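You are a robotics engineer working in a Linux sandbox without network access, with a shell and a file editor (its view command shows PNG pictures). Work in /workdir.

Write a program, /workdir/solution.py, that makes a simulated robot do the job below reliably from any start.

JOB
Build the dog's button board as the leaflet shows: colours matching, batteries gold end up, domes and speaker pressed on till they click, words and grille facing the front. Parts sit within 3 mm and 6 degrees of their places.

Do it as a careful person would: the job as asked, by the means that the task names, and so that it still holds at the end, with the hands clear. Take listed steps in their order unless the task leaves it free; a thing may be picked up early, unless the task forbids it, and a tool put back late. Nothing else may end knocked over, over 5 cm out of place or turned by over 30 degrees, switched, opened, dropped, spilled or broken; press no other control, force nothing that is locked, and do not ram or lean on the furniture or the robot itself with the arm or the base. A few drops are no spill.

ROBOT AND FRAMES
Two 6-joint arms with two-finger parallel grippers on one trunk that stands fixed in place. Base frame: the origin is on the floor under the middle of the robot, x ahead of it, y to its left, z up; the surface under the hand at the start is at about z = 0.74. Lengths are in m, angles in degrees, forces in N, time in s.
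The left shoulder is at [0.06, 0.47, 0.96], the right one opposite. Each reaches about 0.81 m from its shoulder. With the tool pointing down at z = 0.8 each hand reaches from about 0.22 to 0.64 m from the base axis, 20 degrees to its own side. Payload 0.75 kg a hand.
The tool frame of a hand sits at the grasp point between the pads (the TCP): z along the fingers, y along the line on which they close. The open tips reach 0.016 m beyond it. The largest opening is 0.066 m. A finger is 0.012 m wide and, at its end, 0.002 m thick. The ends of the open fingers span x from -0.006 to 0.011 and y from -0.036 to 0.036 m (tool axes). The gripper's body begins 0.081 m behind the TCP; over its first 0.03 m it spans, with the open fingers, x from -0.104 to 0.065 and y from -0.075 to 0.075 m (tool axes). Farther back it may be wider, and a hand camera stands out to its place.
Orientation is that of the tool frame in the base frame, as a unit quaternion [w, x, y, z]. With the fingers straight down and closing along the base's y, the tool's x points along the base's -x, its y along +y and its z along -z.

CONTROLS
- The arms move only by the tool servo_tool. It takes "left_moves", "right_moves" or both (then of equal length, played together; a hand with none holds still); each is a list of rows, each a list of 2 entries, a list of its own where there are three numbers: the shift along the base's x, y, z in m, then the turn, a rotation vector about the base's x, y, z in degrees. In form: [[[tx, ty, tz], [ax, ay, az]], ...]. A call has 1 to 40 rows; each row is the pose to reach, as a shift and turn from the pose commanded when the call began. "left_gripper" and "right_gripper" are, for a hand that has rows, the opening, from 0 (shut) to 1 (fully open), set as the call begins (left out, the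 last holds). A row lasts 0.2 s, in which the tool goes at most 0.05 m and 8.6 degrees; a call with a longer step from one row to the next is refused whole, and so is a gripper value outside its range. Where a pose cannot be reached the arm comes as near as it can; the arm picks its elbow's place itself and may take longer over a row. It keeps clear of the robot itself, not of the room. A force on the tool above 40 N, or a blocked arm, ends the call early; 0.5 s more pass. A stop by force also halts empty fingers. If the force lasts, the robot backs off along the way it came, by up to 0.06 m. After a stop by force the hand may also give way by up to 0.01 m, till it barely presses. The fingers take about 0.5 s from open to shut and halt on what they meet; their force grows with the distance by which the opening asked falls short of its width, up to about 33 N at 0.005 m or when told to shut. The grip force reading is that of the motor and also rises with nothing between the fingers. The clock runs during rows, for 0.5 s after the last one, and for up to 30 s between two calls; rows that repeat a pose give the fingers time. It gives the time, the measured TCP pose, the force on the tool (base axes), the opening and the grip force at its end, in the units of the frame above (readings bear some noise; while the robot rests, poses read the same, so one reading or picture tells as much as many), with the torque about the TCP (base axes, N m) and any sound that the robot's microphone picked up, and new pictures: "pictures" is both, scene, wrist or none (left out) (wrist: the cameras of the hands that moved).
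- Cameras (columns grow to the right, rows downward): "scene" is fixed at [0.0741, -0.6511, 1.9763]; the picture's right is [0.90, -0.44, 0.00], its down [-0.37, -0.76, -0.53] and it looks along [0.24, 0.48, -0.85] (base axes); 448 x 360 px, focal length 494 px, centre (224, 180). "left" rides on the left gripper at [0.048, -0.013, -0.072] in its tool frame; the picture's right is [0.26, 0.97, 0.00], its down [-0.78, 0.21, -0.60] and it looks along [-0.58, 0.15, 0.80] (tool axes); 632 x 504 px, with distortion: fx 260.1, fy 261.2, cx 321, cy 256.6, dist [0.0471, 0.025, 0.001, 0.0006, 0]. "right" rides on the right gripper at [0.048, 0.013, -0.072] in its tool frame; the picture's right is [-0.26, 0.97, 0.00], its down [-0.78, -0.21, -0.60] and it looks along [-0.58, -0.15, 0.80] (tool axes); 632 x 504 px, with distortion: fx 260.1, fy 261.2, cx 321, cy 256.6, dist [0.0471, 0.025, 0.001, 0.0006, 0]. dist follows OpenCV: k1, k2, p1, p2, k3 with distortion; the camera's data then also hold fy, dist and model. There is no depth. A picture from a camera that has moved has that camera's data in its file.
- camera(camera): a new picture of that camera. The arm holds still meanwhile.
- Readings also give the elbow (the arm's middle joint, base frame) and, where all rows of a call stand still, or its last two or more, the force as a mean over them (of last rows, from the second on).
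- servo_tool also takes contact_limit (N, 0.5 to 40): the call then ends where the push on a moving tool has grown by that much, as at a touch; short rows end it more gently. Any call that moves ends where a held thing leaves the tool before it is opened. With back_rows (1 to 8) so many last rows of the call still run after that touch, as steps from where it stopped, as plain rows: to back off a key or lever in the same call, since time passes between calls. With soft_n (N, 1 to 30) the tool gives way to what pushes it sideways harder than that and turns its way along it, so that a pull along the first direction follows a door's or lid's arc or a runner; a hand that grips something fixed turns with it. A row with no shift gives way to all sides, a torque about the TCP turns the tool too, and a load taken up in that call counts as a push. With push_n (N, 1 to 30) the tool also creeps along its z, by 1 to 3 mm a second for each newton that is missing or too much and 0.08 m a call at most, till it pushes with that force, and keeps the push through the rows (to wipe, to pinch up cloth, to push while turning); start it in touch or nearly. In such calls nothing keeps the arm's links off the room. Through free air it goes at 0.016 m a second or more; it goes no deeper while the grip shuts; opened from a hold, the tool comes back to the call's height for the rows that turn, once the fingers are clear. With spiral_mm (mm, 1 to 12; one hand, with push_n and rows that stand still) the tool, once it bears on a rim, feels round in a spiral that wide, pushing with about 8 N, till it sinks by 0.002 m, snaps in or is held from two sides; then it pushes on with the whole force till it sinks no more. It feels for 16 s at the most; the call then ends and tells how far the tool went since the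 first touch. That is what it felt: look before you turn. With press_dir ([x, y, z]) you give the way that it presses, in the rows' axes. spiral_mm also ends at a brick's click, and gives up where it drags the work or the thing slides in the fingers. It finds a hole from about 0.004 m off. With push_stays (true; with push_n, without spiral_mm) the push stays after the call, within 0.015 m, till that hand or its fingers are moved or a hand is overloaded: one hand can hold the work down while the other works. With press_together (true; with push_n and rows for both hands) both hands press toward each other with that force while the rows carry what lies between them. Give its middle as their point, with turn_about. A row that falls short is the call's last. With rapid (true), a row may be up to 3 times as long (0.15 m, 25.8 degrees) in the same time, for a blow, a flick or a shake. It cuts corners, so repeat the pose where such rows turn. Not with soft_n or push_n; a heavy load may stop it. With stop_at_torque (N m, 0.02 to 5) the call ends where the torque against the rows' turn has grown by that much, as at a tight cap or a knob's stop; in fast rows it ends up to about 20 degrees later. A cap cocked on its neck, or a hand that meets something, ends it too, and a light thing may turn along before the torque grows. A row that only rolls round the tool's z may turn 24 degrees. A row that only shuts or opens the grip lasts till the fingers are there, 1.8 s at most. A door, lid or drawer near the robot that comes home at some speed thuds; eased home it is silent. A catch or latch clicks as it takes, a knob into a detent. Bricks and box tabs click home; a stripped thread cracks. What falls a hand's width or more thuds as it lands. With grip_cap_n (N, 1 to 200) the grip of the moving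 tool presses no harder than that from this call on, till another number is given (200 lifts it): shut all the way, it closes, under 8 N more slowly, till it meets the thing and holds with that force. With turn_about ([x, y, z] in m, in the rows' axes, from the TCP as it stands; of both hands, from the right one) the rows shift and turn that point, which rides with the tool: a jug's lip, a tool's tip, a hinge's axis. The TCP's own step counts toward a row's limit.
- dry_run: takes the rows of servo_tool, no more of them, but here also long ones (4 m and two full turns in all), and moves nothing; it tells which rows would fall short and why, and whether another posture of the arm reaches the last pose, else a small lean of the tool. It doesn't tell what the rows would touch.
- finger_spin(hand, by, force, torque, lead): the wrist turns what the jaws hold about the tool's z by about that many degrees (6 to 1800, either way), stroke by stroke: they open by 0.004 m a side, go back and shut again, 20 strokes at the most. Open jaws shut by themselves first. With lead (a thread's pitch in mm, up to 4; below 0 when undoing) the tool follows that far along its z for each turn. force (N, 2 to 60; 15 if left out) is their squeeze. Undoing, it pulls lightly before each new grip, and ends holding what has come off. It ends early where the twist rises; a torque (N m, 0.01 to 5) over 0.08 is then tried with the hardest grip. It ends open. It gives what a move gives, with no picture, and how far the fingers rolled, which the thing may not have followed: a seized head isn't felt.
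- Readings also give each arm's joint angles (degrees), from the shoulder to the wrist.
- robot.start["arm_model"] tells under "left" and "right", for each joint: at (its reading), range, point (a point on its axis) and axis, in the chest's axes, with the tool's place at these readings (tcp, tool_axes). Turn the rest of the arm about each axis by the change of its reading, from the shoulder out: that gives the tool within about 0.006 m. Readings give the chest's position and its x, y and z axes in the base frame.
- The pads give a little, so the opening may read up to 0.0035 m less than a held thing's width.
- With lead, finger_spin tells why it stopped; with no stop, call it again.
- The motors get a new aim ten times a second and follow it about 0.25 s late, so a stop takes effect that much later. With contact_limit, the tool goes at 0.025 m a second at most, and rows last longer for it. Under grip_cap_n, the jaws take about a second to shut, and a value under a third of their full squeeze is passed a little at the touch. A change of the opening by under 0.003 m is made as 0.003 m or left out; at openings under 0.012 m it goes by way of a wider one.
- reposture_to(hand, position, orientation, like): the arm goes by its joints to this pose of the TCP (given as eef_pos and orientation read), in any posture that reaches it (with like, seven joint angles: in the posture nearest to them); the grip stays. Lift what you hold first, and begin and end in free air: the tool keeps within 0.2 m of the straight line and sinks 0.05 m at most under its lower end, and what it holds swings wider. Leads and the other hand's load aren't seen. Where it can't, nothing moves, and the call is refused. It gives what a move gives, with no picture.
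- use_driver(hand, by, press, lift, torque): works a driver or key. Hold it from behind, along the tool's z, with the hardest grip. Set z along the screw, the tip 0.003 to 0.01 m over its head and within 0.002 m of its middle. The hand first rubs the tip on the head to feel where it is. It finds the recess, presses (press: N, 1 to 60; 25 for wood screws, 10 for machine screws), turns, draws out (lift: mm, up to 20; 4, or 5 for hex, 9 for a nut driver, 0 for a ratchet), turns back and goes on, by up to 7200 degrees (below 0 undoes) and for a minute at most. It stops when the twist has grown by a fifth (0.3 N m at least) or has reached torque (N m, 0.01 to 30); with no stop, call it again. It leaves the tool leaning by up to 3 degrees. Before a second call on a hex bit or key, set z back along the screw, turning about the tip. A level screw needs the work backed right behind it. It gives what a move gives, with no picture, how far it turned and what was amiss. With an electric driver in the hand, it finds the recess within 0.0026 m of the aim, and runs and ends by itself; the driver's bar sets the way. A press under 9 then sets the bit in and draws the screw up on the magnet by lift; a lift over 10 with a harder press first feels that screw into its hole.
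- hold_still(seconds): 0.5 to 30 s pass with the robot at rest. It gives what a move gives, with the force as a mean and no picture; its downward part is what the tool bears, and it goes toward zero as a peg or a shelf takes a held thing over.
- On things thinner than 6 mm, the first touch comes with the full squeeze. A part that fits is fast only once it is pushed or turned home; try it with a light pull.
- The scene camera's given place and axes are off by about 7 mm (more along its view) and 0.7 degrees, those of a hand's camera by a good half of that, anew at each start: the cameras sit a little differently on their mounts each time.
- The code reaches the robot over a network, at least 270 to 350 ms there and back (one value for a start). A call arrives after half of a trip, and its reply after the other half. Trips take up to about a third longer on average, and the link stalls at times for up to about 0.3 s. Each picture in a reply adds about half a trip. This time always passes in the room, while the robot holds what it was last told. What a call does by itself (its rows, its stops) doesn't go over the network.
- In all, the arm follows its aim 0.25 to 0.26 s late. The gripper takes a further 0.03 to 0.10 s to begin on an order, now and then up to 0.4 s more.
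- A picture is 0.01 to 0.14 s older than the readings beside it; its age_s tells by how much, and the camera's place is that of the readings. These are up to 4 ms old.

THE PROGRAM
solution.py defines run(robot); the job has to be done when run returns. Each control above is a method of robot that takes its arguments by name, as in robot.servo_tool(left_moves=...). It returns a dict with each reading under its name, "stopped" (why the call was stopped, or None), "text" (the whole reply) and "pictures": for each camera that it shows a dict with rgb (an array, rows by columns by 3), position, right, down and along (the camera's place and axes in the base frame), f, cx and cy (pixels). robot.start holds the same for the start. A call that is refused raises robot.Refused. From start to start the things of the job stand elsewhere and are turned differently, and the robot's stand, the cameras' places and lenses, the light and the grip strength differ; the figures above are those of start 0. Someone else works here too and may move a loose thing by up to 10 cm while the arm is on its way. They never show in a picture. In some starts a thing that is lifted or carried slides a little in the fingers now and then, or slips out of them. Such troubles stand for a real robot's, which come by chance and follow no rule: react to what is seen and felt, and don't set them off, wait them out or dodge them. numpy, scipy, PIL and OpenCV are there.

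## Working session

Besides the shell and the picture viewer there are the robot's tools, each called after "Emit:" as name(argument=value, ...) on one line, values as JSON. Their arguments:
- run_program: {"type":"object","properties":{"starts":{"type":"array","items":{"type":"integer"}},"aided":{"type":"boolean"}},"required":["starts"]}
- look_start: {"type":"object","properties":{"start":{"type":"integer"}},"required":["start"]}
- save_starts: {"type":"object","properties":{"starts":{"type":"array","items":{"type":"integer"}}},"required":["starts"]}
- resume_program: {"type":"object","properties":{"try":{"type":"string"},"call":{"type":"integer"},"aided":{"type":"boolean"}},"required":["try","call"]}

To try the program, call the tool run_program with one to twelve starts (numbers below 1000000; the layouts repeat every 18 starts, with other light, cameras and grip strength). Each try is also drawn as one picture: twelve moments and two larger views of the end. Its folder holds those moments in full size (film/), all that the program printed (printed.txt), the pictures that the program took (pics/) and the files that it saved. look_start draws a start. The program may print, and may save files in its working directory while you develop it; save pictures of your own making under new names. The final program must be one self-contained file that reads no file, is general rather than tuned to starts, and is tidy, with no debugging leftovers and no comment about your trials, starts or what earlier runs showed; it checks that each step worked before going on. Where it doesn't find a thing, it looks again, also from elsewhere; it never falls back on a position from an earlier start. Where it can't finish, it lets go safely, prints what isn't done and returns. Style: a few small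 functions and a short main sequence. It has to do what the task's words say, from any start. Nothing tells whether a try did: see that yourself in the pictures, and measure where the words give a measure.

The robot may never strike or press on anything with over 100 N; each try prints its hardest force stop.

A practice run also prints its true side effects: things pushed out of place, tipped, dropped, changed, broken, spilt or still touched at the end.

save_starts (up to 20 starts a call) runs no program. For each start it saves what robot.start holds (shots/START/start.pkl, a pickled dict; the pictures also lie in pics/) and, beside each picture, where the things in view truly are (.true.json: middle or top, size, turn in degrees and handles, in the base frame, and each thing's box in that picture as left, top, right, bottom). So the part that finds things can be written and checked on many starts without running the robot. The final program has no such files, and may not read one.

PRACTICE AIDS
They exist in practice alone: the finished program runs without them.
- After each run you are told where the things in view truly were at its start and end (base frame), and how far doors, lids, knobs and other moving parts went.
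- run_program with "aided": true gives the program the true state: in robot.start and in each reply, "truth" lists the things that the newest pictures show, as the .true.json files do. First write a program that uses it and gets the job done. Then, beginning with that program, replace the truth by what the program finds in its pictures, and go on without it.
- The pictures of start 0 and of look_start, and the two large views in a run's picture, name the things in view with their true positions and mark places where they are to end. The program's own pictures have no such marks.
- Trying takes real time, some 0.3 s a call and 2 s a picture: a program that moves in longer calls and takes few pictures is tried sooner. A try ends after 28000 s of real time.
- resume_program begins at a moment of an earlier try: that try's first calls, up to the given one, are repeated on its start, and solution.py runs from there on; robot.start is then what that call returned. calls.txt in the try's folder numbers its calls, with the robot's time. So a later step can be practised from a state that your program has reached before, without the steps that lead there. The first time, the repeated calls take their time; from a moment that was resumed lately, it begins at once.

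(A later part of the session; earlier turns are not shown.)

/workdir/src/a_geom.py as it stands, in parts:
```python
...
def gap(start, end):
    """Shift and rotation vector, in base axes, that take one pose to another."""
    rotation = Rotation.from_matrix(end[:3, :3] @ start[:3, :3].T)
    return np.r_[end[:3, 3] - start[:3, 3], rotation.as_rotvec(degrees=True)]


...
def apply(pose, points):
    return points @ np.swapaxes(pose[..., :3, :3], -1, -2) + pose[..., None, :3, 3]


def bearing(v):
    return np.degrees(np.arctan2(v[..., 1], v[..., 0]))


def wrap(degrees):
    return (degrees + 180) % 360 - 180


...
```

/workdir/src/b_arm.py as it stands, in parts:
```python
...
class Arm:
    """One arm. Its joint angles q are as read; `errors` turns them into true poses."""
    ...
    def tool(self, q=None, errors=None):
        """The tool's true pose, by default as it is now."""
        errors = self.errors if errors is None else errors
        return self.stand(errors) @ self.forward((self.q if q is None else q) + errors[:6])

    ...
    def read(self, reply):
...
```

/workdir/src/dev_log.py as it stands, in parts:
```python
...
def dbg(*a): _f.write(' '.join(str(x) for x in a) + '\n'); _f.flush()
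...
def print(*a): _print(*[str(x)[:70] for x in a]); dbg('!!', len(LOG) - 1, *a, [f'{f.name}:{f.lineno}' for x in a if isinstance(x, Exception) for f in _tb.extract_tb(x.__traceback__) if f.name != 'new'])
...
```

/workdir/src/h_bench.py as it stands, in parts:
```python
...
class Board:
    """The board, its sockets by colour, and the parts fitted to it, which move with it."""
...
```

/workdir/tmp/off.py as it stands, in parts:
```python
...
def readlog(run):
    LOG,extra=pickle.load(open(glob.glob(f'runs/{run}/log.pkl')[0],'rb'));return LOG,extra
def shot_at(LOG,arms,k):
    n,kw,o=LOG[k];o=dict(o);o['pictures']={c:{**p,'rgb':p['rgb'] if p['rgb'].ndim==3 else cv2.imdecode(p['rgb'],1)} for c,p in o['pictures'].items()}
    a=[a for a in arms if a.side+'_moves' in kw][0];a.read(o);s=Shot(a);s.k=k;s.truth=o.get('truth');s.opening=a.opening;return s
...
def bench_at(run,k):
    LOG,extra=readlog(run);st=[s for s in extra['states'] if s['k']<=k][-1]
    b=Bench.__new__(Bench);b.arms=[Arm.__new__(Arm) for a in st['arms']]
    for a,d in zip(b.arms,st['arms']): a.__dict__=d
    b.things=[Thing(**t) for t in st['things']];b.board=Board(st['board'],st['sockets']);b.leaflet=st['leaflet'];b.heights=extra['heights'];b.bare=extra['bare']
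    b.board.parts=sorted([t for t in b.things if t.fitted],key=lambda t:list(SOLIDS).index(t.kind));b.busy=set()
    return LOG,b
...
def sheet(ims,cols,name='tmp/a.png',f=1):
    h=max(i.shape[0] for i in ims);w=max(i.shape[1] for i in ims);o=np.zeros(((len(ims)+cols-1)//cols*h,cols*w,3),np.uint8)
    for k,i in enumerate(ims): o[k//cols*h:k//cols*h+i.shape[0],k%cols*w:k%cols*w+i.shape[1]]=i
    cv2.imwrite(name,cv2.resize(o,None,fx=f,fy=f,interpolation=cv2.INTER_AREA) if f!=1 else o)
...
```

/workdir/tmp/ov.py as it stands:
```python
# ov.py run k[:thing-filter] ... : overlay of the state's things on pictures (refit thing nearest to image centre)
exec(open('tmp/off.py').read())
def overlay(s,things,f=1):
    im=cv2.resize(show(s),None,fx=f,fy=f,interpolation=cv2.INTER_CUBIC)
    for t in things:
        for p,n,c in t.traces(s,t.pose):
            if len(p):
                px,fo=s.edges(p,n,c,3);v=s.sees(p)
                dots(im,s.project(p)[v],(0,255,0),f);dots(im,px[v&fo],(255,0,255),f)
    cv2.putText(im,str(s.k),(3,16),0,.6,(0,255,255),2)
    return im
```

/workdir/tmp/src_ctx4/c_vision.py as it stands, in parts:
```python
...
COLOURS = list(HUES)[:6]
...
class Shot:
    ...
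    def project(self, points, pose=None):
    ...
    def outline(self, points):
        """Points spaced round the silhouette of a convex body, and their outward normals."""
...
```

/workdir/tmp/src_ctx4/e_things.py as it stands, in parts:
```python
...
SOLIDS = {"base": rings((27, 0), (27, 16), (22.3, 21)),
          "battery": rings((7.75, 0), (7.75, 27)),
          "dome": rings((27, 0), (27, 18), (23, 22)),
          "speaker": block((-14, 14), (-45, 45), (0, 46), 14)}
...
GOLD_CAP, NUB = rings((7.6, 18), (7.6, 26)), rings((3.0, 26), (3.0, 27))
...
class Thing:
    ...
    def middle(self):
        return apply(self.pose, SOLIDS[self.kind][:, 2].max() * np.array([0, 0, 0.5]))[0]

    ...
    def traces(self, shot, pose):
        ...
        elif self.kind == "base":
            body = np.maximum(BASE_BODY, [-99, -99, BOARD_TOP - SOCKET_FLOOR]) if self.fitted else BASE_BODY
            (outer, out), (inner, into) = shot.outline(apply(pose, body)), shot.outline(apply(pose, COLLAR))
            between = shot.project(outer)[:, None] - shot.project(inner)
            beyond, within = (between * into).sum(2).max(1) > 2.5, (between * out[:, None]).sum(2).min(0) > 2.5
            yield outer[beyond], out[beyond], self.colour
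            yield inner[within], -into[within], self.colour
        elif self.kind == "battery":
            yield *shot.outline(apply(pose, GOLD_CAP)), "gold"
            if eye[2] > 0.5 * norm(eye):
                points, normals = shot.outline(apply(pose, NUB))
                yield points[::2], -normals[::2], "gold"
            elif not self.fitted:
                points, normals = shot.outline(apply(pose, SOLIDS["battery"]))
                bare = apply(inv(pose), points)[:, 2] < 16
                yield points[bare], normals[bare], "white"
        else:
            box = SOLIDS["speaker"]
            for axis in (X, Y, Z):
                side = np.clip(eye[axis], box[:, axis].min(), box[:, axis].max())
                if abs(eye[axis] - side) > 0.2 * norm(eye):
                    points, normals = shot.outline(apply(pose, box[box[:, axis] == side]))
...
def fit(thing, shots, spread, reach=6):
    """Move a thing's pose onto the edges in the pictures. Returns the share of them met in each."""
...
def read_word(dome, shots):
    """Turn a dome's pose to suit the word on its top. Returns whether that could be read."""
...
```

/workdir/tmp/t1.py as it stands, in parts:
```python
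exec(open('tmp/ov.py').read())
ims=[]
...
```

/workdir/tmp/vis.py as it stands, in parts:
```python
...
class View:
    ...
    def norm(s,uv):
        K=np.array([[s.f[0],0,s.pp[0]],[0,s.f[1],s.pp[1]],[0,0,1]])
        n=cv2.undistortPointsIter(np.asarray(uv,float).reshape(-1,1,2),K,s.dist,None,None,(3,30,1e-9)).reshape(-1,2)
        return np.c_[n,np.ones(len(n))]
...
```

View /workdir/tmp/a.png

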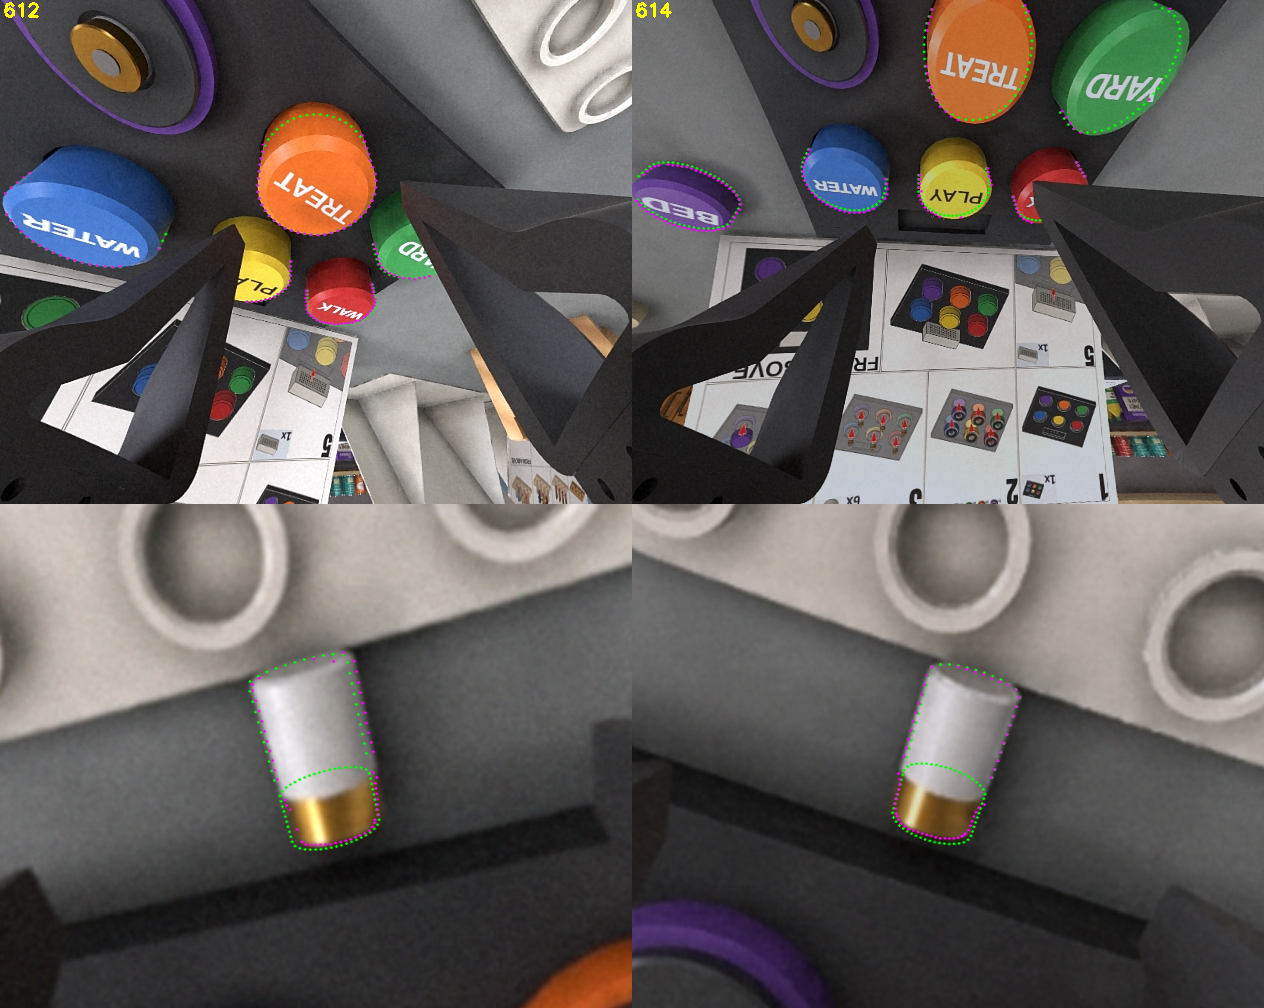

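```bash
cd /workdir && cat > tmp/t2.py <<'E'
exec(open('tmp/ov.py').read())
import re
for run in sys.argv[1:]:
    txt=open(f'runs/{run}/dbg.txt').read()
    ks=[int(k) for k in re.findall(r'verify (\d+)',txt)]
    LOG,extra=readlog(run);D=[];W=[]
    for k in ks:
        if not LOG[k-2][2].get('pictures'): continue
        _,b=bench_at.__call__(run,k) if 0 else (None,None)
        st=[s for s in extra['states'] if s['k']>=k][0]
        arms=[Arm.__new__(Arm) for a in st['arms']]
        for a,d in zip(arms,st['arms']): a.__dict__=dict(d)
        things=[Thing(**t) for t in st['things']];B=Board(st['board'],st['sockets']);B.parts=sorted([t for t in things if t.fitted],key=lambda t:list(SOLIDS).index(t.kind))
        P=[];out=''
        for kk in(k-2,k):
            s=shot_at(LOG,arms,kk);B.pose=st['board'];sh=fit(B,[s],(3,3,3,0,0,1.5),8);P.append(B.pose if len(sh) else None)
            tb=[t for t in s.truth if 'board' in t['name']]
            for t in things:
                if t.kind=='dome':
                    T=[u for u in s.truth if u['name']==f'{t.colour} dome'];t=replace(t)
                    if T and norm(np.array(T[0]['centre'])*1000-t.middle)<6 and fit(t,[s],(2,2,1,0,0,0)).sum()>.5 and read_word(t,[s]): W.append((kk==k,t.colour,wrap(bearing(t.pose[:3,0])-90-T[0]['yaw'])))
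        if P[0] is not None and P[1] is not None: D.append(gap(P[0],P[1])[[0,1,2,5]]);print(k,s.arm.side,D[-1],sh.round(2),end=' | ') if norm(D[-1][:3])>2 else 0
    D=np.array(D);print('\n',run,len(D),'mean',D.mean(0),'sd',D.std(0))
    for far in(False,True):
        print(' far' if far else ' near',{c:np.round([np.mean(w),np.std(w),len(w)],1).tolist() for c in COLOURS if (w:=[x[2] for x in W if x[0]==far and x[1]==c])})
E
python3 tmp/t2.py 018_start0 018_start7 018_start10
```

```text
614 right [ 0.6  1.5  3.7 -0.1] [0.6] | 1039 left [ 0.7 -0.7 -2.1 -0.2] [0.6] | 
 018_start0 38 mean [ 0.2 -0.1  0.  -0. ] sd [0.6 0.6 0.8 0.2]
 near {'red': [0.3, 0.3, 8.0], 'yellow': [-0.1, 0.0, 1.0], 'green': [-0.3, 0.0, 1.0], 'blue': [1.0, 0.7, 22.0]}
 far {'red': [0.5, 0.2, 15.0], 'yellow': [0.2, 0.1, 23.0], 'green': [-0.3, 0.8, 5.0], 'blue': [0.3, 0.1, 9.0]}
895 right [ 1.9  2.  -1.1  0.4] [0.7] | 
 018_start7 19 mean [ 0.4  0.1 -0.2  0.1] sd [0.7 0.6 0.6 0.5]
 near {'red': [-0.3, 0.3, 2.0], 'yellow': [-0.0, 0.0, 1.0], 'blue': [-0.1, 0.0, 1.0]}
 far {'red': [-0.3, 0.2, 5.0], 'yellow': [-0.3, 0.2, 4.0]}
505 left [ 0.9  1.  -1.9 -0.1] [0.8] | 649 right [-1.5 -0.2  1.3  0.3] [0.9] | 
 018_start10 19 mean [ 0.2 -0.   0.3  0. ] sd [0.8 0.4 0.8 0.2]
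 near {'red': [-0.3, 0.2, 2.0], 'yellow': [-0.0, 0.3, 2.0], 'blue': [0.2, 0.2, 2.0]}
 far {'red': [-0.4, 0.5, 3.0], 'yellow': [0.2, 0.1, 2.0]}
```

```bash
cd /workdir && cat > tmp/t3.py <<'E'
exec(open('tmp/off.py').read())
for run in sys.argv[1:]:
    LOG,_=readlog(run);M=[]
    for k in range(2,len(LOG)-1):
        n,kw,o=LOG[k]
        if o.get('pictures'):
            side=list(o['pictures'])[0];p=lambda j:np.array(LOG[j][2][side+'_eef_pos'])*1000
            M.append((norm(p(k)-p(k-1)),k,o['pictures'][side]['age_s']))
            if k in(614,1039,895,505,649): print(run,k,p(k)-p(k-1),o['clock']-LOG[k-1][2]['clock'],o['pictures'][side]['age_s'],o[side+'_joint angles'],LOG[k-1][2][side+'_joint angles'])
    print(run,np.percentile([m[0] for m in M],[50,75,90,97,100]))
E
python3 tmp/t3.py 018_start0 018_start7 018_start10
```

```text
018_start0 614 [0.5 0.6 3.8] 1.0 0.141 [49.7, 48.8, 0.0, 47.8, -8.4, 67.6, 29.8] [49.7, 48.9, 0.0, 48.4, -8.5, 67.1, 29.8]
018_start0 1039 [ 0.6 -0.3  3. ] 1.2000000000000455 0.119 [49.6, 50.5, 0.0, 43.4, -6.8, 69.9, 28.9] [49.6, 50.4, 0.0, 44.1, -6.8, 69.3, 28.9]
018_start0 [1.  1.6 2.9 5.1 6.4]
018_start7 505 [0.8 0.2 0.8] 1.1000000000000227 0.022 [48.7, 36.0, 0.0, 86.0, -14.0, 36.2, 7.6] [48.7, 36.1, 0.0, 86.1, -13.7, 36.2, 7.4]
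018_start7 649 [ 0.1 -0.3  0.2] 1.1000000000001364 0.029 [40.3, 55.3, 0.0, 43.9, 0.6, 66.6, -1.1] [40.3, 55.2, 0.0, 44.0, 0.5, 66.6, -1.1]
018_start7 895 [ 0.1  0.4 -0.3] 1.199999999999818 0.041 [60.4, 60.7, 0.0, 36.6, -13.5, 60.5, 37.6] [60.3, 60.5, 0.0, 37.1, -13.5, 60.2, 37.6]
018_start7 [0.9 1.5 2.6 4.5 7. ]
018_start10 505 [-0.9 -0.7 -3.5] 1.1000000000000227 0.132 [47.0, 54.0, 0.0, 36.8, -7.1, 79.3, 23.5] [47.0, 54.1, 0.0, 36.1, -7.5, 80.0, 23.5]
018_start10 649 [-0.3  0.4  1.5] 1.0 0.134 [52.5, 51.6, 0.0, 46.0, -5.5, 70.3, 30.7] [52.4, 51.6, 0.0, 46.4, -5.6, 70.0, 30.7]
018_start10 [1.1 1.7 3.5 4.2 5.9]
```

```bash
cd /workdir && python3 - <<'E'
def sub(f,a,b,c=1):
    s=open(f).read(); assert a in s,(f,a); open(f,'w').write(s.replace(a,b) if c==0 else s.replace(a,b,c))
sub('src/e_things.py','''            yield *shot.outline(apply(pose, GOLD_CAP)), "gold"
            if eye[2] > 0.5 * norm(eye):
                points, normals = shot.outline(apply(pose, NUB))
                yield points[::2], -normals[::2], "gold"
            elif not self.fitted:
''','''            points, normals = shot.outline(apply(pose, GOLD_CAP))
            own = apply(inv(pose), points)
            shown = (own[:, 2] > 19) | (own[:, :2] @ eye[:2] > -norm(eye))
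            yield points[shown], normals[shown], "gold"
            from_above = eye[2] > 0.5 * norm(eye)
            if from_above:
                points, normals = shot.outline(apply(pose, NUB))
                yield points[::2], -normals[::2], "gold"
            if not self.fitted and (self.perched or not from_above):
''')
E
cat > tmp/t4.py <<'E'
exec(open('tmp/ov.py').read())
import re
ims=[]
for run in sys.argv[1:]:
    txt=open(f'runs/{run}/dbg.txt').read();LOG,extra=readlog(run)
    for blk in txt.split('## ')[1:]:
        h=blk.split('\n')[0].split()
        if 'FINAL' not in h or h[2]=='speaker': continue
        ks=sorted({int(k) for k in re.findall(r'fit (\d+) '+h[1]+' '+h[2],blk)})
        if len(ks)<4 or 'push' not in blk: continue
        st=[s for s in extra['states'] if s['k']==int(h[0])][0]
        arms=[Arm.__new__(Arm) for a in st['arms']]
        for a,d in zip(arms,st['arms']): a.__dict__=dict(d)
        x,y=map(float,h[4].strip('()').split(','))
        t=min([Thing(**t) for t in st['things'] if t['kind']==h[2] and not t['fitted']],key=lambda t:norm(t.middle[:2]-[x,y]))
        s0=shot_at(LOG,arms,ks[0]);a=s0.arm;fit(t,[s0],t.freedom*[1,1,0,0,0,1],10)
        a.read(LOG[ks[1]-2][2]);held=inv(a.tool())@t.pose;held[1,3]=held[1,3]-apply(held,np.array([0,0,15.]))[0,1]
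        out=[]
        for k in ks[1:3]:
            s=shot_at(LOG,arms,k)
            for sp in((3,3,3,3,3,0),(2,2,.7,1,1,0)):
                t.pose=a.tool()@held;sh=fit(t,[s],sp,8);H=inv(a.tool())@t.pose;g=gap(held,H)
                out.append(f'{np.round(sh*100)} {g[:5]}')
            if h[2]=='battery' and len(ims)<12:
                u=s.project(t.middle).astype(int);ims.append(overlay(s,[t],4)[4*u[1]-160:4*u[1]+160,4*u[0]-150:4*u[0]+150])
        print(h[0],h[2][:4],h[6],' | '.join(out))
sheet(ims,4)
E
python3 tmp/t4.py 018_start7 018_start10
```

```text
74 base t25 [81.] [-0.9  0.8  0.1 -0.5 -2.4] | [89.] [-0.8  0.7  0.3 -0.2 -2. ] | [68.] [-0.3  0.5  0.3 -0.1 -1.5] | [68.] [-0.2  0.5  0.3 -0.  -1.4]
106 base t19 [71.] [ 0.1  0.5  0.1 -0.4 -3.8] | [69.] [ 0.3  0.5  0.4 -0.2 -3.1] | [71.] [-0.1  0.7  0.1 -0.2 -3.9] | [65.] [ 0.2  0.7  0.4 -0.1 -3.1]
135 base t5 [91.] [-0.6  0.4 -0.1  0.1 -1.3] | [90.] [-0.6  0.4 -0.   0.  -1.2] | [76.] [-0.2  0.  -0.3  0.6 -1.3] | [73.] [-0.2  0.1 -0.3  0.5 -1.1]
164 base t0 [87.] [ 1.2  0.3 -0.3  0.1 -1.1] | [87.] [ 1.2  0.3 -0.3  0.  -1. ] | [93.] [ 1.3  0.1 -0.5  0.  -1.1] | [93.] [ 1.3  0.1 -0.4  0.  -1. ]
193 base t0 [92.] [-0.9  0.1 -0.6  0.9  2. ] | [92.] [-0.9  0.1 -0.5  0.9  1.8] | [79.] [-1.1  0.3 -0.6  0.4 -0.8] | [81.] [-1.1  0.3 -0.5  0.4 -0.7]
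222 base t0 [93.] [-1.2  0.4 -0.6  0.1 -1.1] | [92.] [-1.2  0.4 -0.5  0.2 -1. ] | [92.] [-0.7  0.4 -0.5  0.4 -0.7] | [91.] [-0.7  0.4 -0.4  0.3 -0.6]
272 base t0 [85.] [-0.4  0.4 -0.9  0.2 -0.8] | [89.] [-0.4  0.4 -0.7  0.1 -0.7] | [88.] [ 0.   0.6 -0.8  0.2 -0.9] | [91.] [ 0.   0.6 -0.7  0.1 -0.8]
324 batt t-40 [75.] [-0.9  0.3  3.9 -0.5  6.7] | [85.] [-0.8  0.1  1.1 -0.  -0.3] | [74.] [-2.4  0.2  0.2  0.   1. ] | [74.] [-2.5  0.2  0.4  0.   0.8]
366 batt t-1 [88.] [-1.   0.4  0.7 -0.2 -2.8] | [89.] [-0.8  0.3  0.7 -0.1 -2.3] | [92.] [-1.5  0.6  0.4 -0.5 -3.2] | [91.] [-1.4  0.6  0.7 -0.4 -2.6]
395 batt t0 [86.] [-1.5  0.3  1.2  0.3 -0.5] | [86.] [-1.3  0.3  0.7  0.2 -0.7] | [90.] [-1.6  0.6  1.7  0.4  0.7] | [90.] [-1.3  0.5  0.7  0.2 -0. ]
424 batt t0 [82.] [-0.4  0.2 -0.3  0.4 -1.6] | [86.] [-0.4  0.2 -0.1  0.4 -1.2] | [85.] [-0.5  0.3  1.   0.3  0.7] | [84.] [-0.3  0.3  0.5  0.2  0.3]
453 batt t0 [80.] [-0.2  0.3 -0.2  0.1 -0.3] | [80.] [-0.1  0.3 -0.1  0.  -0.1] | [90.] [-0.8  0.3 -0.2  0.3  0.2] | [90.] [-0.8  0.3 -0.2  0.3  0.2]
495 batt t24 [43.] [-3.7  1.   1.5  0.4 -6. ] | [42.] [-1.3  0.2  0.6  1.7 -1.7] | [72.] [ -6.3   2.    0.   -2.9 -14.5] | [34.] [-1.1  0.8  0.9  0.2 -0. ]
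535 batt t4 [81.] [ 0.  -1.  -0.   3.1 -2.6] | [80.] [ 0.1 -0.9  0.2  2.8 -2.2] | [91.] [-0.2 -1.2  0.2  3.4 -2.2] | [92.] [-0.2 -1.1  0.3  3.2 -2. ]
577 batt t10 [85.] [-2.6  1.7  1.6 -3.  -5. ] | [83.] [-0.9  1.3  0.7 -2.3 -1.6] | [88.] [-2.8  1.8  1.6 -2.9 -4.7] | [75.] [-0.8  1.4  0.4 -2.2 -0.9]
606 batt t5 [92.] [ 0.5  0.3 -2.6 -0.2 -0.8] | [90.] [ 0.2  0.3 -1.7 -0.  -0.1] | [87.] [ 0.6  0.4 -2.8 -0.1 -0.2] | [91.] [ 0.2  0.5 -1.7  0.2  0.7]
637 batt t15 [56.] [ 0.8  0.2 -4.8 -0.1 -2.8] | [48.] [-0.3  0.7 -0.7  0.3 -0.9] | [96.] [-0.1  0.5 -1.2  0.2 -0.5] | [94.] [-0.2  0.5 -0.9  0.2 -0.2]
692 dome t30 [66.] [-0.7  0.5 -1.7 -0.2 -0.7] | [66.] [-0.8  0.4 -1.5 -0.  -0.8] | [67.] [-0.3  0.6 -0.7  0.1  1.7] | [64.] [-0.4  0.7 -0.5 -0.1  1.3]
776 dome t30 [68.] [-1.5  0.6  1.1  0.6 -1.3] | [73.] [-1.4  0.7  0.8  0.3 -0.9] | [94.] [-1.7  0.8  0.7  0.3 -0.6] | [94.] [-1.7  0.8  0.7  0.2 -0.6]
805 dome t40 [96.] [-0.2  0.   0.1  0.1  0.2] | [96.] [-0.2  0.   0.1  0.1  0.2] | [69.] [-0.4 -0.  -0.1 -0.2  0.1] | [69.] [-0.5 -0.   0.  -0.2  0. ]
834 dome t30 [90.] [-1.6  0.2  0.9  0.3 -1.3] | [90.] [-1.5  0.2  0.7  0.2 -1.1] | [80.] [-1.4  0.4 -0.2  0.2 -0.7] | [80.] [-1.3  0.4 -0.2  0.2 -0.6]
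863 dome t30 [93.] [-1.4  0.6  0.3 -0.2 -0.6] | [93.] [-1.4  0.6  0.3 -0.2 -0.5] | [80.] [-1.6  0.5  1.2  0.2  0.2] | [85.] [-1.6  0.5  1.1  0.2  0.2]
895 dome t15 [96.] [-0.1  0.3  0.1 -0.1 -0.5] | [96.] [-0.1  0.3  0.  -0.1 -0.3] | [84.] [ 0.4  0.5 -0.  -0.1 -0.7] | [84.] [ 0.4  0.5 -0.1 -0.  -0.5]
74 base t40 [77.] [-0.9 -0.5  2.   1.1 -1.3] | [71.] [-0.7 -0.3  1.3  0.7 -1.5] | [76.] [-0.7  0.2  0.1 -0.  -2.4] | [75.] [-0.5  0.2  0.7  0.2 -1.5]
104 base t25 [84.] [-0.4 -0.6  0.4  1.4 -1.3] | [79.] [-0.4 -0.5  0.2  1.1 -1.3] | [68.] [ 0.  -0.2 -0.3  0.3 -1.2] | [68.] [ 0.1 -0.2 -0.2  0.3 -1. ]
135 base t25 [77.] [-1.1 -0.  -1.2  0.4 -3.8] | [73.] [-1.  -0.1  0.   0.6 -2.6] | [71.] [ 0.1 -0.2 -1.   0.  -1.4] | [69.] [ 0.2 -0.3 -0.7  0.1 -1.1]
166 base t15 [97.] [ 0.  -0.1 -0.4 -0.  -0.8] | [98.] [ 0.1 -0.1 -0.3  0.  -0.7] | [69.] [ 0.  -0.  -0.1  0.2 -0.5] | [68.] [ 0.  -0.  -0.1  0.2 -0.5]
195 base t0 [85.] [-0.9 -0.1  0.   0.6 -0.9] | [88.] [-0.8 -0.1 -0.   0.4 -0.8] | [88.] [-0.4 -0.7 -0.4  1.  -0.4] | [85.] [-0.4 -0.6 -0.3  0.6 -0.3]
224 base t10 [93.] [-1.5 -0.1  0.3  0.4 -1.7] | [93.] [-1.4 -0.   0.2  0.3 -1.5] | [78.] [-0.6 -0.2 -0.4  0.1 -0.9] | [78.] [-0.5 -0.2 -0.3  0.1 -0.7]
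306 batt t40 [57.] [-3.5  0.1  1.  -0.1 -1.4] | [57.] [-3.2  0.1  1.  -0.  -0.6] | [85.] [-1.4  0.4  1.9 -0.5 -1.2] | [82.] [-0.5  0.   0.6 -0.3 -0.7]
335 batt t10 [83.] [-1.   0.   1.8  0.4 -0.7] | [85.] [-0.7  0.   1.1  0.2 -0.8] | [97.] [-0.9 -0.   0.9  0.2 -0.4] | [95.] [-0.9 -0.   0.6  0.1 -0.4]
383 batt t10 [80.] [-2.3  0.1  1.1  0.3 -0.7] | [79.] [-2.1  0.1  0.9  0.1 -0.7] | [94.] [-2.4  0.   1.2  0.6  0. ] | [94.] [-2.3  0.   1.   0.5 -0. ]
414 batt t25 [85.] [-1.5 -0.1  0.9  0.6 -1.5] | [83.] [-1.4 -0.1  0.9  0.6 -1. ] | [95.] [-1.5  0.2  0.   0.1 -1.2] | [95.] [-1.5  0.2  0.2  0.1 -0.7]
445 batt t25 [85.] [-1.1 -0.4  0.8 -0.3  1. ] | [85.] [-1.1 -0.4  0.8 -0.2  0.8] | [87.] [-1.  -0.2  0.1 -0.   1.1] | [87.] [-1.  -0.2  0.1 -0.1  1. ]
475 batt t25 [85.] [-3.1 -0.   2.9  0.9 -1.5] | [87.] [-2.8 -0.1  2.4  0.8 -1. ] | [99.] [-2.6 -0.1  2.5  0.9  0.8] | [99.] [-2.5 -0.1  2.1  0.7  0.3]
529 dome t25 [96.] [-1.1  0.  -0.5  1.3 -0.2] | [96.] [-1.2  0.1 -0.4  0.9 -0.3] | [91.] [-1.1 -0.  -0.5 -0.3 -0.3] | [89.] [-1.1 -0.  -0.5 -0.2 -0.4]
585 dome t25 [88.] [-0.7  0.1  0.3  1.3 -0.9] | [90.] [-0.7  0.2  0.3  0.7 -0.6] | [92.] [-0.6  0.1 -0.4  0.4 -0.2] | [94.] [-0.5  0.2 -0.4  0.4 -0.1]
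617 dome t35 [98.] [-0.4 -0.2  1.6  0.3 -0.3] | [98.] [-0.4 -0.2  1.5  0.3 -0.2] | [85.] [-0.2 -0.5  1.5  0.2  0.1] | [85.] [-0.1 -0.4  1.5  0.1  0.1]
649 dome t20 [83.] [-1.1  0.1  0.7 -0.7 -0.1] | [79.] [-1.1 -0.1  0.4  0.3  0.2] | [87.] [-0.8 -0.1  0.1  0.2  0. ] | [87.] [-0.9 -0.1  0.1  0.2 -0.1]
678 dome t20 [87.] [-0.3  0.4  1.2 -1.3 -0.4] | [87.] [-0.2  0.3  0.8 -0.4  0.1] | [87.] [ 0.3 -0.3  0.9 -0.1 -0.5] | [85.] [ 0.4 -0.3  0.6  0.1  0.1]
707 dome t10 [96.] [-1.  -0.   0.9  0.5 -0.3] | [96.] [-1.   0.   0.8  0.4  0. ] | [76.] [-0.9  0.2  0.9 -0.7  0.8] | [78.] [-0.9  0.1  0.9 -0.3  0.6]
```

View /workdir/tmp/a.png

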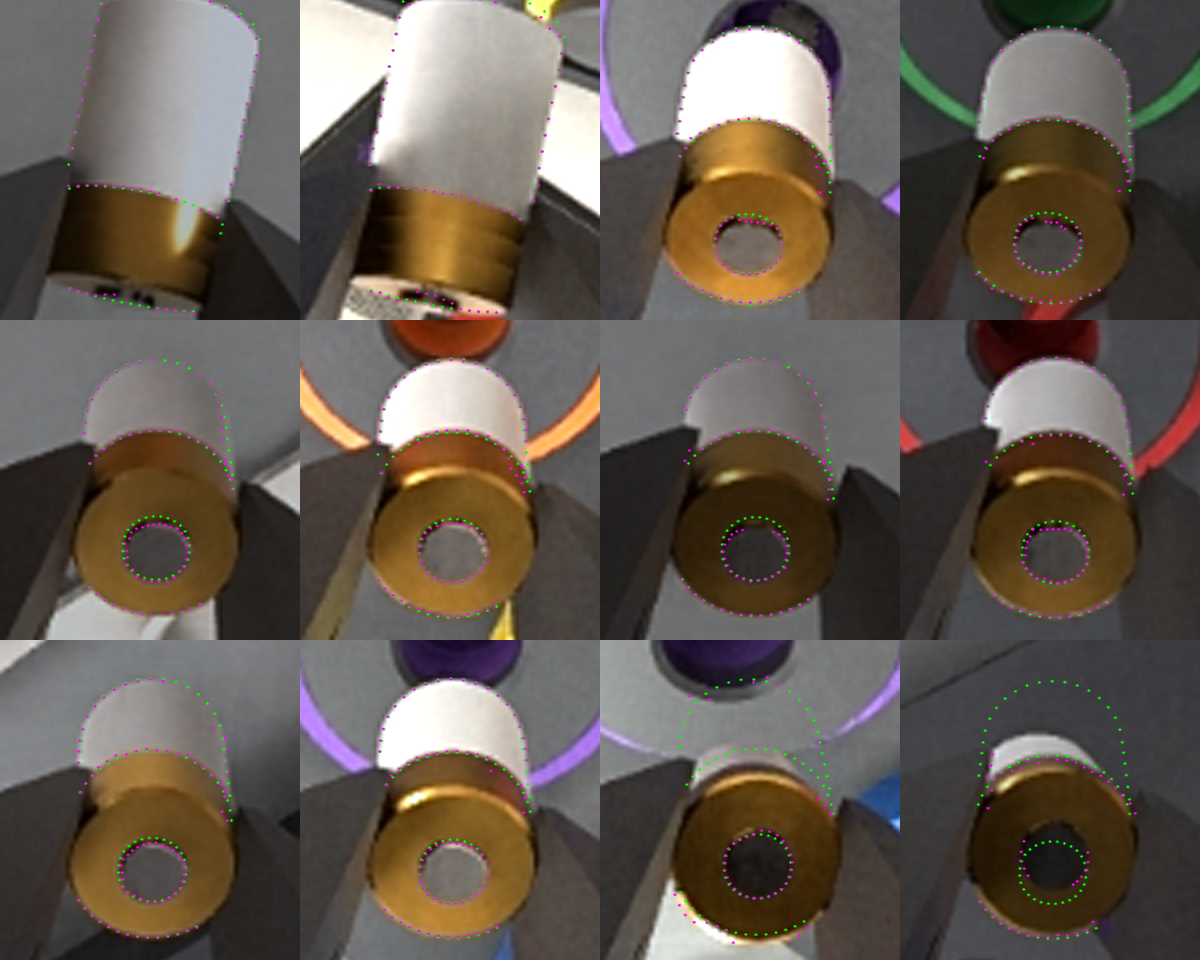

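```bash
cd /workdir && cat build.sh && wc -l src/*.py && cat src/a_geom.py src/b_arm.py
```

```text
#!/bin/bash
# ./build.sh            -> the plain program;   ./build.sh a b ... -> with src/a.py src/b.py appended
cd /workdir; cat src/[a-i]_*.py > solution.py
for f in "$@"; do cat src/$f.py >> solution.py; done
python3 -m py_compile solution.py
  102 src/a_geom.py
  173 src/b_arm.py
  135 src/c_vision.py
   51 src/d_board.py
   73 src/dev_log.py
  277 src/e_things.py
  137 src/f_plan.py
  104 src/g_moves.py
  187 src/h_bench.py
  230 src/i_job.py
   34 src/x1.py
   30 src/x2.py
   63 src/x3.py
   20 src/x4.py
   18 src/x5.py
 1634 total
"""Build the dog's button board: six bases, six batteries, six domes, then the speaker.

Lengths are in mm, angles in degrees, and poses are 4x4 matrices in the robot's base frame.
"""
from contextlib import suppress
from copy import copy
from dataclasses import dataclass, replace
from itertools import chain, combinations, product

import cv2
import numpy as np
from numpy.linalg import inv, norm
from scipy.optimize import least_squares
from scipy.spatial.transform import Rotation


class Trouble(Exception):
    """A step could not be done."""


class Lost(Trouble):
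    """A part is not where it should be."""


# ---------------------------------------------------------------- geometry

X, Y, Z = range(3)


def shift(x=0.0, y=0.0, z=0.0):
    offset = np.stack(np.broadcast_arrays(x, y, z), -1)
    pose = np.tile(np.eye(4), offset.shape[:-1] + (1, 1))
    pose[..., :3, 3] = offset
    return pose


def turn(axis, degrees):
    angle = np.radians(degrees)
    i, j = (axis + 1) % 3, (axis + 2) % 3
    pose = np.tile(np.eye(4), np.shape(angle) + (1, 1))
    pose[..., i, i] = pose[..., j, j] = np.cos(angle)
    pose[..., j, i], pose[..., i, j] = np.sin(angle), -np.sin(angle)
    return pose


def nudge(v):
    """The pose made of a shift v[:3] and a rotation vector v[3:]."""
    pose = np.eye(4)
    pose[:3, :3], pose[:3, 3] = cv2.Rodrigues(np.radians(v[3:]))[0], v[:3]
    return pose


def gap(start, end):
    """Shift and rotation vector, in base axes, that take one pose to another."""
    rotation = Rotation.from_matrix(end[:3, :3] @ start[:3, :3].T)
    return np.r_[end[:3, 3] - start[:3, 3], rotation.as_rotvec(degrees=True)]


def moved(pose, v):
    """The pose shifted by v[:3] and turned about its own origin by v[3:], in base axes."""
    return shift(*pose[:3, 3]) @ nudge(v) @ shift(*-pose[:3, 3]) @ pose


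def apply(pose, points):
    return points @ np.swapaxes(pose[..., :3, :3], -1, -2) + pose[..., None, :3, 3]


def bearing(v):
    return np.degrees(np.arctan2(v[..., 1], v[..., 0]))


def wrap(degrees):
    return (degrees + 180) % 360 - 180


def downward(azimuth, tilt, roll=0.0):
    """Fingers down, their tips leaning by tilt towards the azimuth."""
    return turn(Z, azimuth) @ turn(Y, -tilt) @ turn(X, roll) @ turn(Y, 180)


def rings(*radius_height):
    a = np.linspace(0, 2 * np.pi, 48, endpoint=False)
    return np.vstack([np.c_[r * np.cos(a), r * np.sin(a), np.full(48, z)] for r, z in radius_height])


def block(xs, ys, zs, step):
    axes = [np.linspace(a, b, 1 + int(np.ceil(abs(b - a) / step))) for a, b in (xs, ys, zs)]
    return np.array(list(product(*axes)))


def solve(misses, spread):
    """The correction, expected within spread, that best explains misses of about 1 and outliers."""
    spread = np.asarray(spread, float)
    free = np.diag(spread)[:, spread > 0]

    def cost(u):
        miss = misses(free @ u)
        return np.r_[np.sign(miss) * np.sqrt(np.log1p(miss ** 2)), u]

    return free @ least_squares(cost, np.zeros(free.shape[1]), method="lm", ftol=1e-4).x


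# ---------------------------------------------------------------- the arms

UPPER_ARM, FOREARM, HAND, REACH = (60.0, 0.0, 300.0), 300.0, 199.7, 596.5
LOWEST, HIGHEST = np.array([[-170, -95, 30, -165, 12, -168], [170, 66, 165, 165, 118, 168]])
PLAY = np.array([0.12, 1.0, 0.3, 0.1, 0.15, 0.1])   # a joint rests this far short of its command
SAG = 0.0025                                        # the shoulder sinks this much per mm of reach
STIFFNESS = np.array([43, 265, 227, 30, 100, 10])   # N m per radian
OPEN, HOVER = 66.0, 45.0


class Arm:
    """One arm. Its joint angles q are as read; `errors` turns them into true poses."""

    def __init__(self, robot, side):
        self.robot, self.side = robot, side
        self.shoulder = np.array([60.0, 470.0 if side == "left" else -470.0, 960.0])
        self.mounts = []                # the camera's pose on the hand, as each picture gives it
        self.errors = np.zeros(18)      # six each for the joints, the camera's mount and the stand
        self.clicks = 0
        self.read(robot.start)
        self.command, self.leads = self.forward(self.q), np.zeros(6)

    def forward(self, q):
        q = np.moveaxis(q, -1, 0)
        return (shift(*self.shoulder) @ turn(Z, q[0]) @ turn(Y, q[1]) @ shift(*UPPER_ARM)
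                @ turn(Y, q[2]) @ shift(z=FOREARM) @ turn(Z, q[3]) @ turn(Y, q[4])
                @ turn(Z, q[5]) @ shift(z=HAND))

    def inverse(self, pose):
        wrist = pose[..., :3, 3] - HAND * pose[..., :3, 2] - self.shoulder
        upper, crank = norm(UPPER_ARM), np.arctan2(UPPER_ARM[0], UPPER_ARM[2])
        cosine = ((wrist ** 2).sum(-1) - upper ** 2 - FOREARM ** 2) / (2 * upper * FOREARM)
        bend = np.arccos(np.clip(cosine, -1, 1))
        lean = np.arctan2(norm(wrist[..., :2], axis=-1), wrist[..., 2]) - crank
        lean = lean - np.arctan2(FOREARM * np.sin(bend), upper + FOREARM * np.cos(bend))
        waist, shoulder, elbow = bearing(wrist), np.degrees(lean), np.degrees(bend + crank)
        m = turn(Y, -shoulder - elbow) @ turn(Z, -waist) @ pose
        return np.stack([waist, shoulder, elbow, bearing(m[..., :2, 2]),
                         np.degrees(np.arccos(np.clip(m[..., 2, 2], -1, 1))),
                         bearing(m[..., 2, :2] * [-1, 1])], -1)

    def joints(self, pose):
        """Joint readings at which the tool truly has this pose; NaN where it is out of reach."""
        q = self.inverse(inv(self.stand(self.errors)) @ pose) - self.errors[:6]
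        return np.where(((q > LOWEST) & (q < HIGHEST)).all(-1, keepdims=True), q, np.nan)

    def stand(self, errors):
        return moved(shift(*self.shoulder), errors[12:]) @ shift(*-self.shoulder)

    def tool(self, q=None, errors=None):
        """The tool's true pose, by default as it is now."""
        errors = self.errors if errors is None else errors
        return self.stand(errors) @ self.forward((self.q if q is None else q) + errors[:6])

    def lens(self):
        """The camera's true pose in the tool frame."""
        return moved(nudge(np.mean(self.mounts, 0)), self.errors[6:12])

    def heading(self, point):
        return bearing(point[..., :2] - self.shoulder[:2])

    def raised(self, pose, height, back=0.0):
        """The pose higher up, drawn towards the shoulder by back and as far as the reach demands."""
        x, y, z = np.moveaxis(pose[..., :3, 3] - HAND * pose[..., :3, 2] - self.shoulder - self.errors[12:15], -1, 0)
        limit = np.sqrt(np.maximum(REACH ** 2 - (z + height) ** 2, 0))
        inward = np.minimum(np.hypot(x, y) - back, limit) / np.hypot(x, y) - 1
        return shift(x * inward, y * inward, height) @ pose

    def read(self, reply):
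        side = self.side
        pose = shift(*1000 * np.array(reply[side + "_eef_pos"]))
        pose[:3, :3] = Rotation.from_quat(np.roll(reply[side + "_orientation"], -1)).as_matrix()
        self.q, self.reply = self.inverse(pose), reply
        self.opening = 1000 * reply[side + "_opening"]
        self.force = np.array(reply[side + "_force"])
        self.clicks += any(sound in str(reply.get("heard")) for sound in ("snap", "click"))

    def call(self, control, **arguments):
        try:
            self.read(getattr(self.robot, control)(**arguments))
        except self.robot.Refused as reason:
            raise Trouble(f"a move was refused: {reason}") from reason

    def send(self, poses, opening=None, **options):
        """Command these poses in turn. Returns why the call was stopped, or None."""
        rows = []
        for pose in poses:
            last = rows[-1] if rows else self.command
            step = gap(last, pose)
            count = 1 + int(max(norm(step[:3]) / 46, norm(step[3:]) / 8))
            rows += [moved(last, step * (k + 1) / count) for k in range(count)]
        if opening is not None:
            options[self.side + "_gripper"] = min(opening / OPEN, 1.0)
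        for first in range(0, len(rows), 40):
            batch = rows[first:first + 40]
            steps = [gap(self.command, pose) for pose in batch]
            options[self.side + "_moves"] = [[list(s[:3] / 1000), list(s[3:])] for s in steps]
            self.call("servo_tool", **options)
            if self.reply["stopped"]:
                here = self.forward(self.q)
                self.command = min(batch, key=lambda pose: norm(gap(pose, here)))
                return self.reply["stopped"]
            self.command = batch[-1]
        return None

    def aims(self, path):
        """Commands that make the joints follow a path in spite of their sag and play."""
        aims = []
        for q, step in zip(path, np.diff(np.vstack([self.q, path]), axis=0)):
            self.leads = np.clip(self.leads + step / 0.15, -1, 1)
            aims.append(q + PLAY * self.leads)
            aims[-1][1] -= SAG * norm(self.forward(q)[:2, 3] - self.shoulder[:2])
        return self.forward(np.array(aims))

    def path(self, start, end, step=30.0):
        """Poses from start to end, with the wrist on a straight line."""
        ends = []
        for pose in (start, end):
            wrist = pose[:3, 3] - HAND * pose[:3, 2]
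            upright = turn(Z, -self.heading(wrist)) @ pose @ turn(Y, 180)
            angles = Rotation.from_matrix(upright[:3, :3]).as_euler("ZYX", degrees=True)
            ends.append(np.r_[wrist, angles[0] + self.heading(wrist), -angles[1], angles[2]])
        change = ends[1] - ends[0]
        count = 1 + int(max(norm(gap(start, end)[:3]), 5 * norm(change[3:])) / step)
        v = np.linspace(ends[0], ends[1], count + 1)[1:].T
        return shift(*v[:3]) @ downward(*v[3:]) @ shift(z=HAND)

    def move(self, *stops, step=30.0, **options):
        """Go through true tool poses."""
        legs = [self.path(a, b, step) for a, b in zip((self.tool(),) + stops, stops)]
        path = self.joints(np.concatenate(legs))
        if np.isnan(path[-1]).any():
            raise Trouble("a place is out of reach")
        if self.send(self.aims(path[~np.isnan(path[:, 0])]), **options):
            raise Trouble(self.reply["stopped"])

    def settle(self, q):
        """Go a short way by the joints. That is steadier than the servo, and makes the command known."""
        pose = self.aims([q])[0]
        quaternion = np.roll(Rotation.from_matrix(pose[:3, :3]).as_quat(), 1)
        self.call("reposture_to", hand=self.side, position=list(pose[:3, 3] / 1000),
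                  orientation=list(quaternion), like=list(self.reply[self.side + "_joint angles"]))
        self.command = pose

    def creep(self, poses):
        """Go through poses that lie close together, making up for each miss on the next step."""
        trim = np.zeros(3)
        for pose in poses:
            q = self.joints(self.raised(shift(*trim) @ pose, 0))
            if np.isnan(q).any():
                raise Trouble("a place is out of reach")
            self.settle(q)
            trim += 0.7 * (pose - self.tool())[:3, 3]

    def push(self, newtons):
        """Bear straight down: the soft joints are driven the way that such a force bends them."""
        levers = (self.forward(self.q + np.eye(6) / 100) - self.forward(self.q))[:, :3, 3]
        way = -levers.T @ (levers[:, Z] / STIFFNESS)
        self.send([self.command] * 10, push_n=newtons, press_dir=list(way / norm(way)))
        self.settle(self.q)

    def seek(self, newtons, **options):
        """Go straight down till the tool bears on something, then ease off."""
        self.send([self.command] * 10, push_n=newtons, press_dir=[0, 0, -1], **options)
        self.settle(self.q)

    def rest(self, rows=1, **options):
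        """Stand still, with the command drawn back into the joints' play so that they don't creep."""
        q = self.inverse(self.command) - PLAY * self.leads * 0.6
        self.leads = self.leads * 0.4
        return self.send([self.forward(q)] * rows, **options)
```

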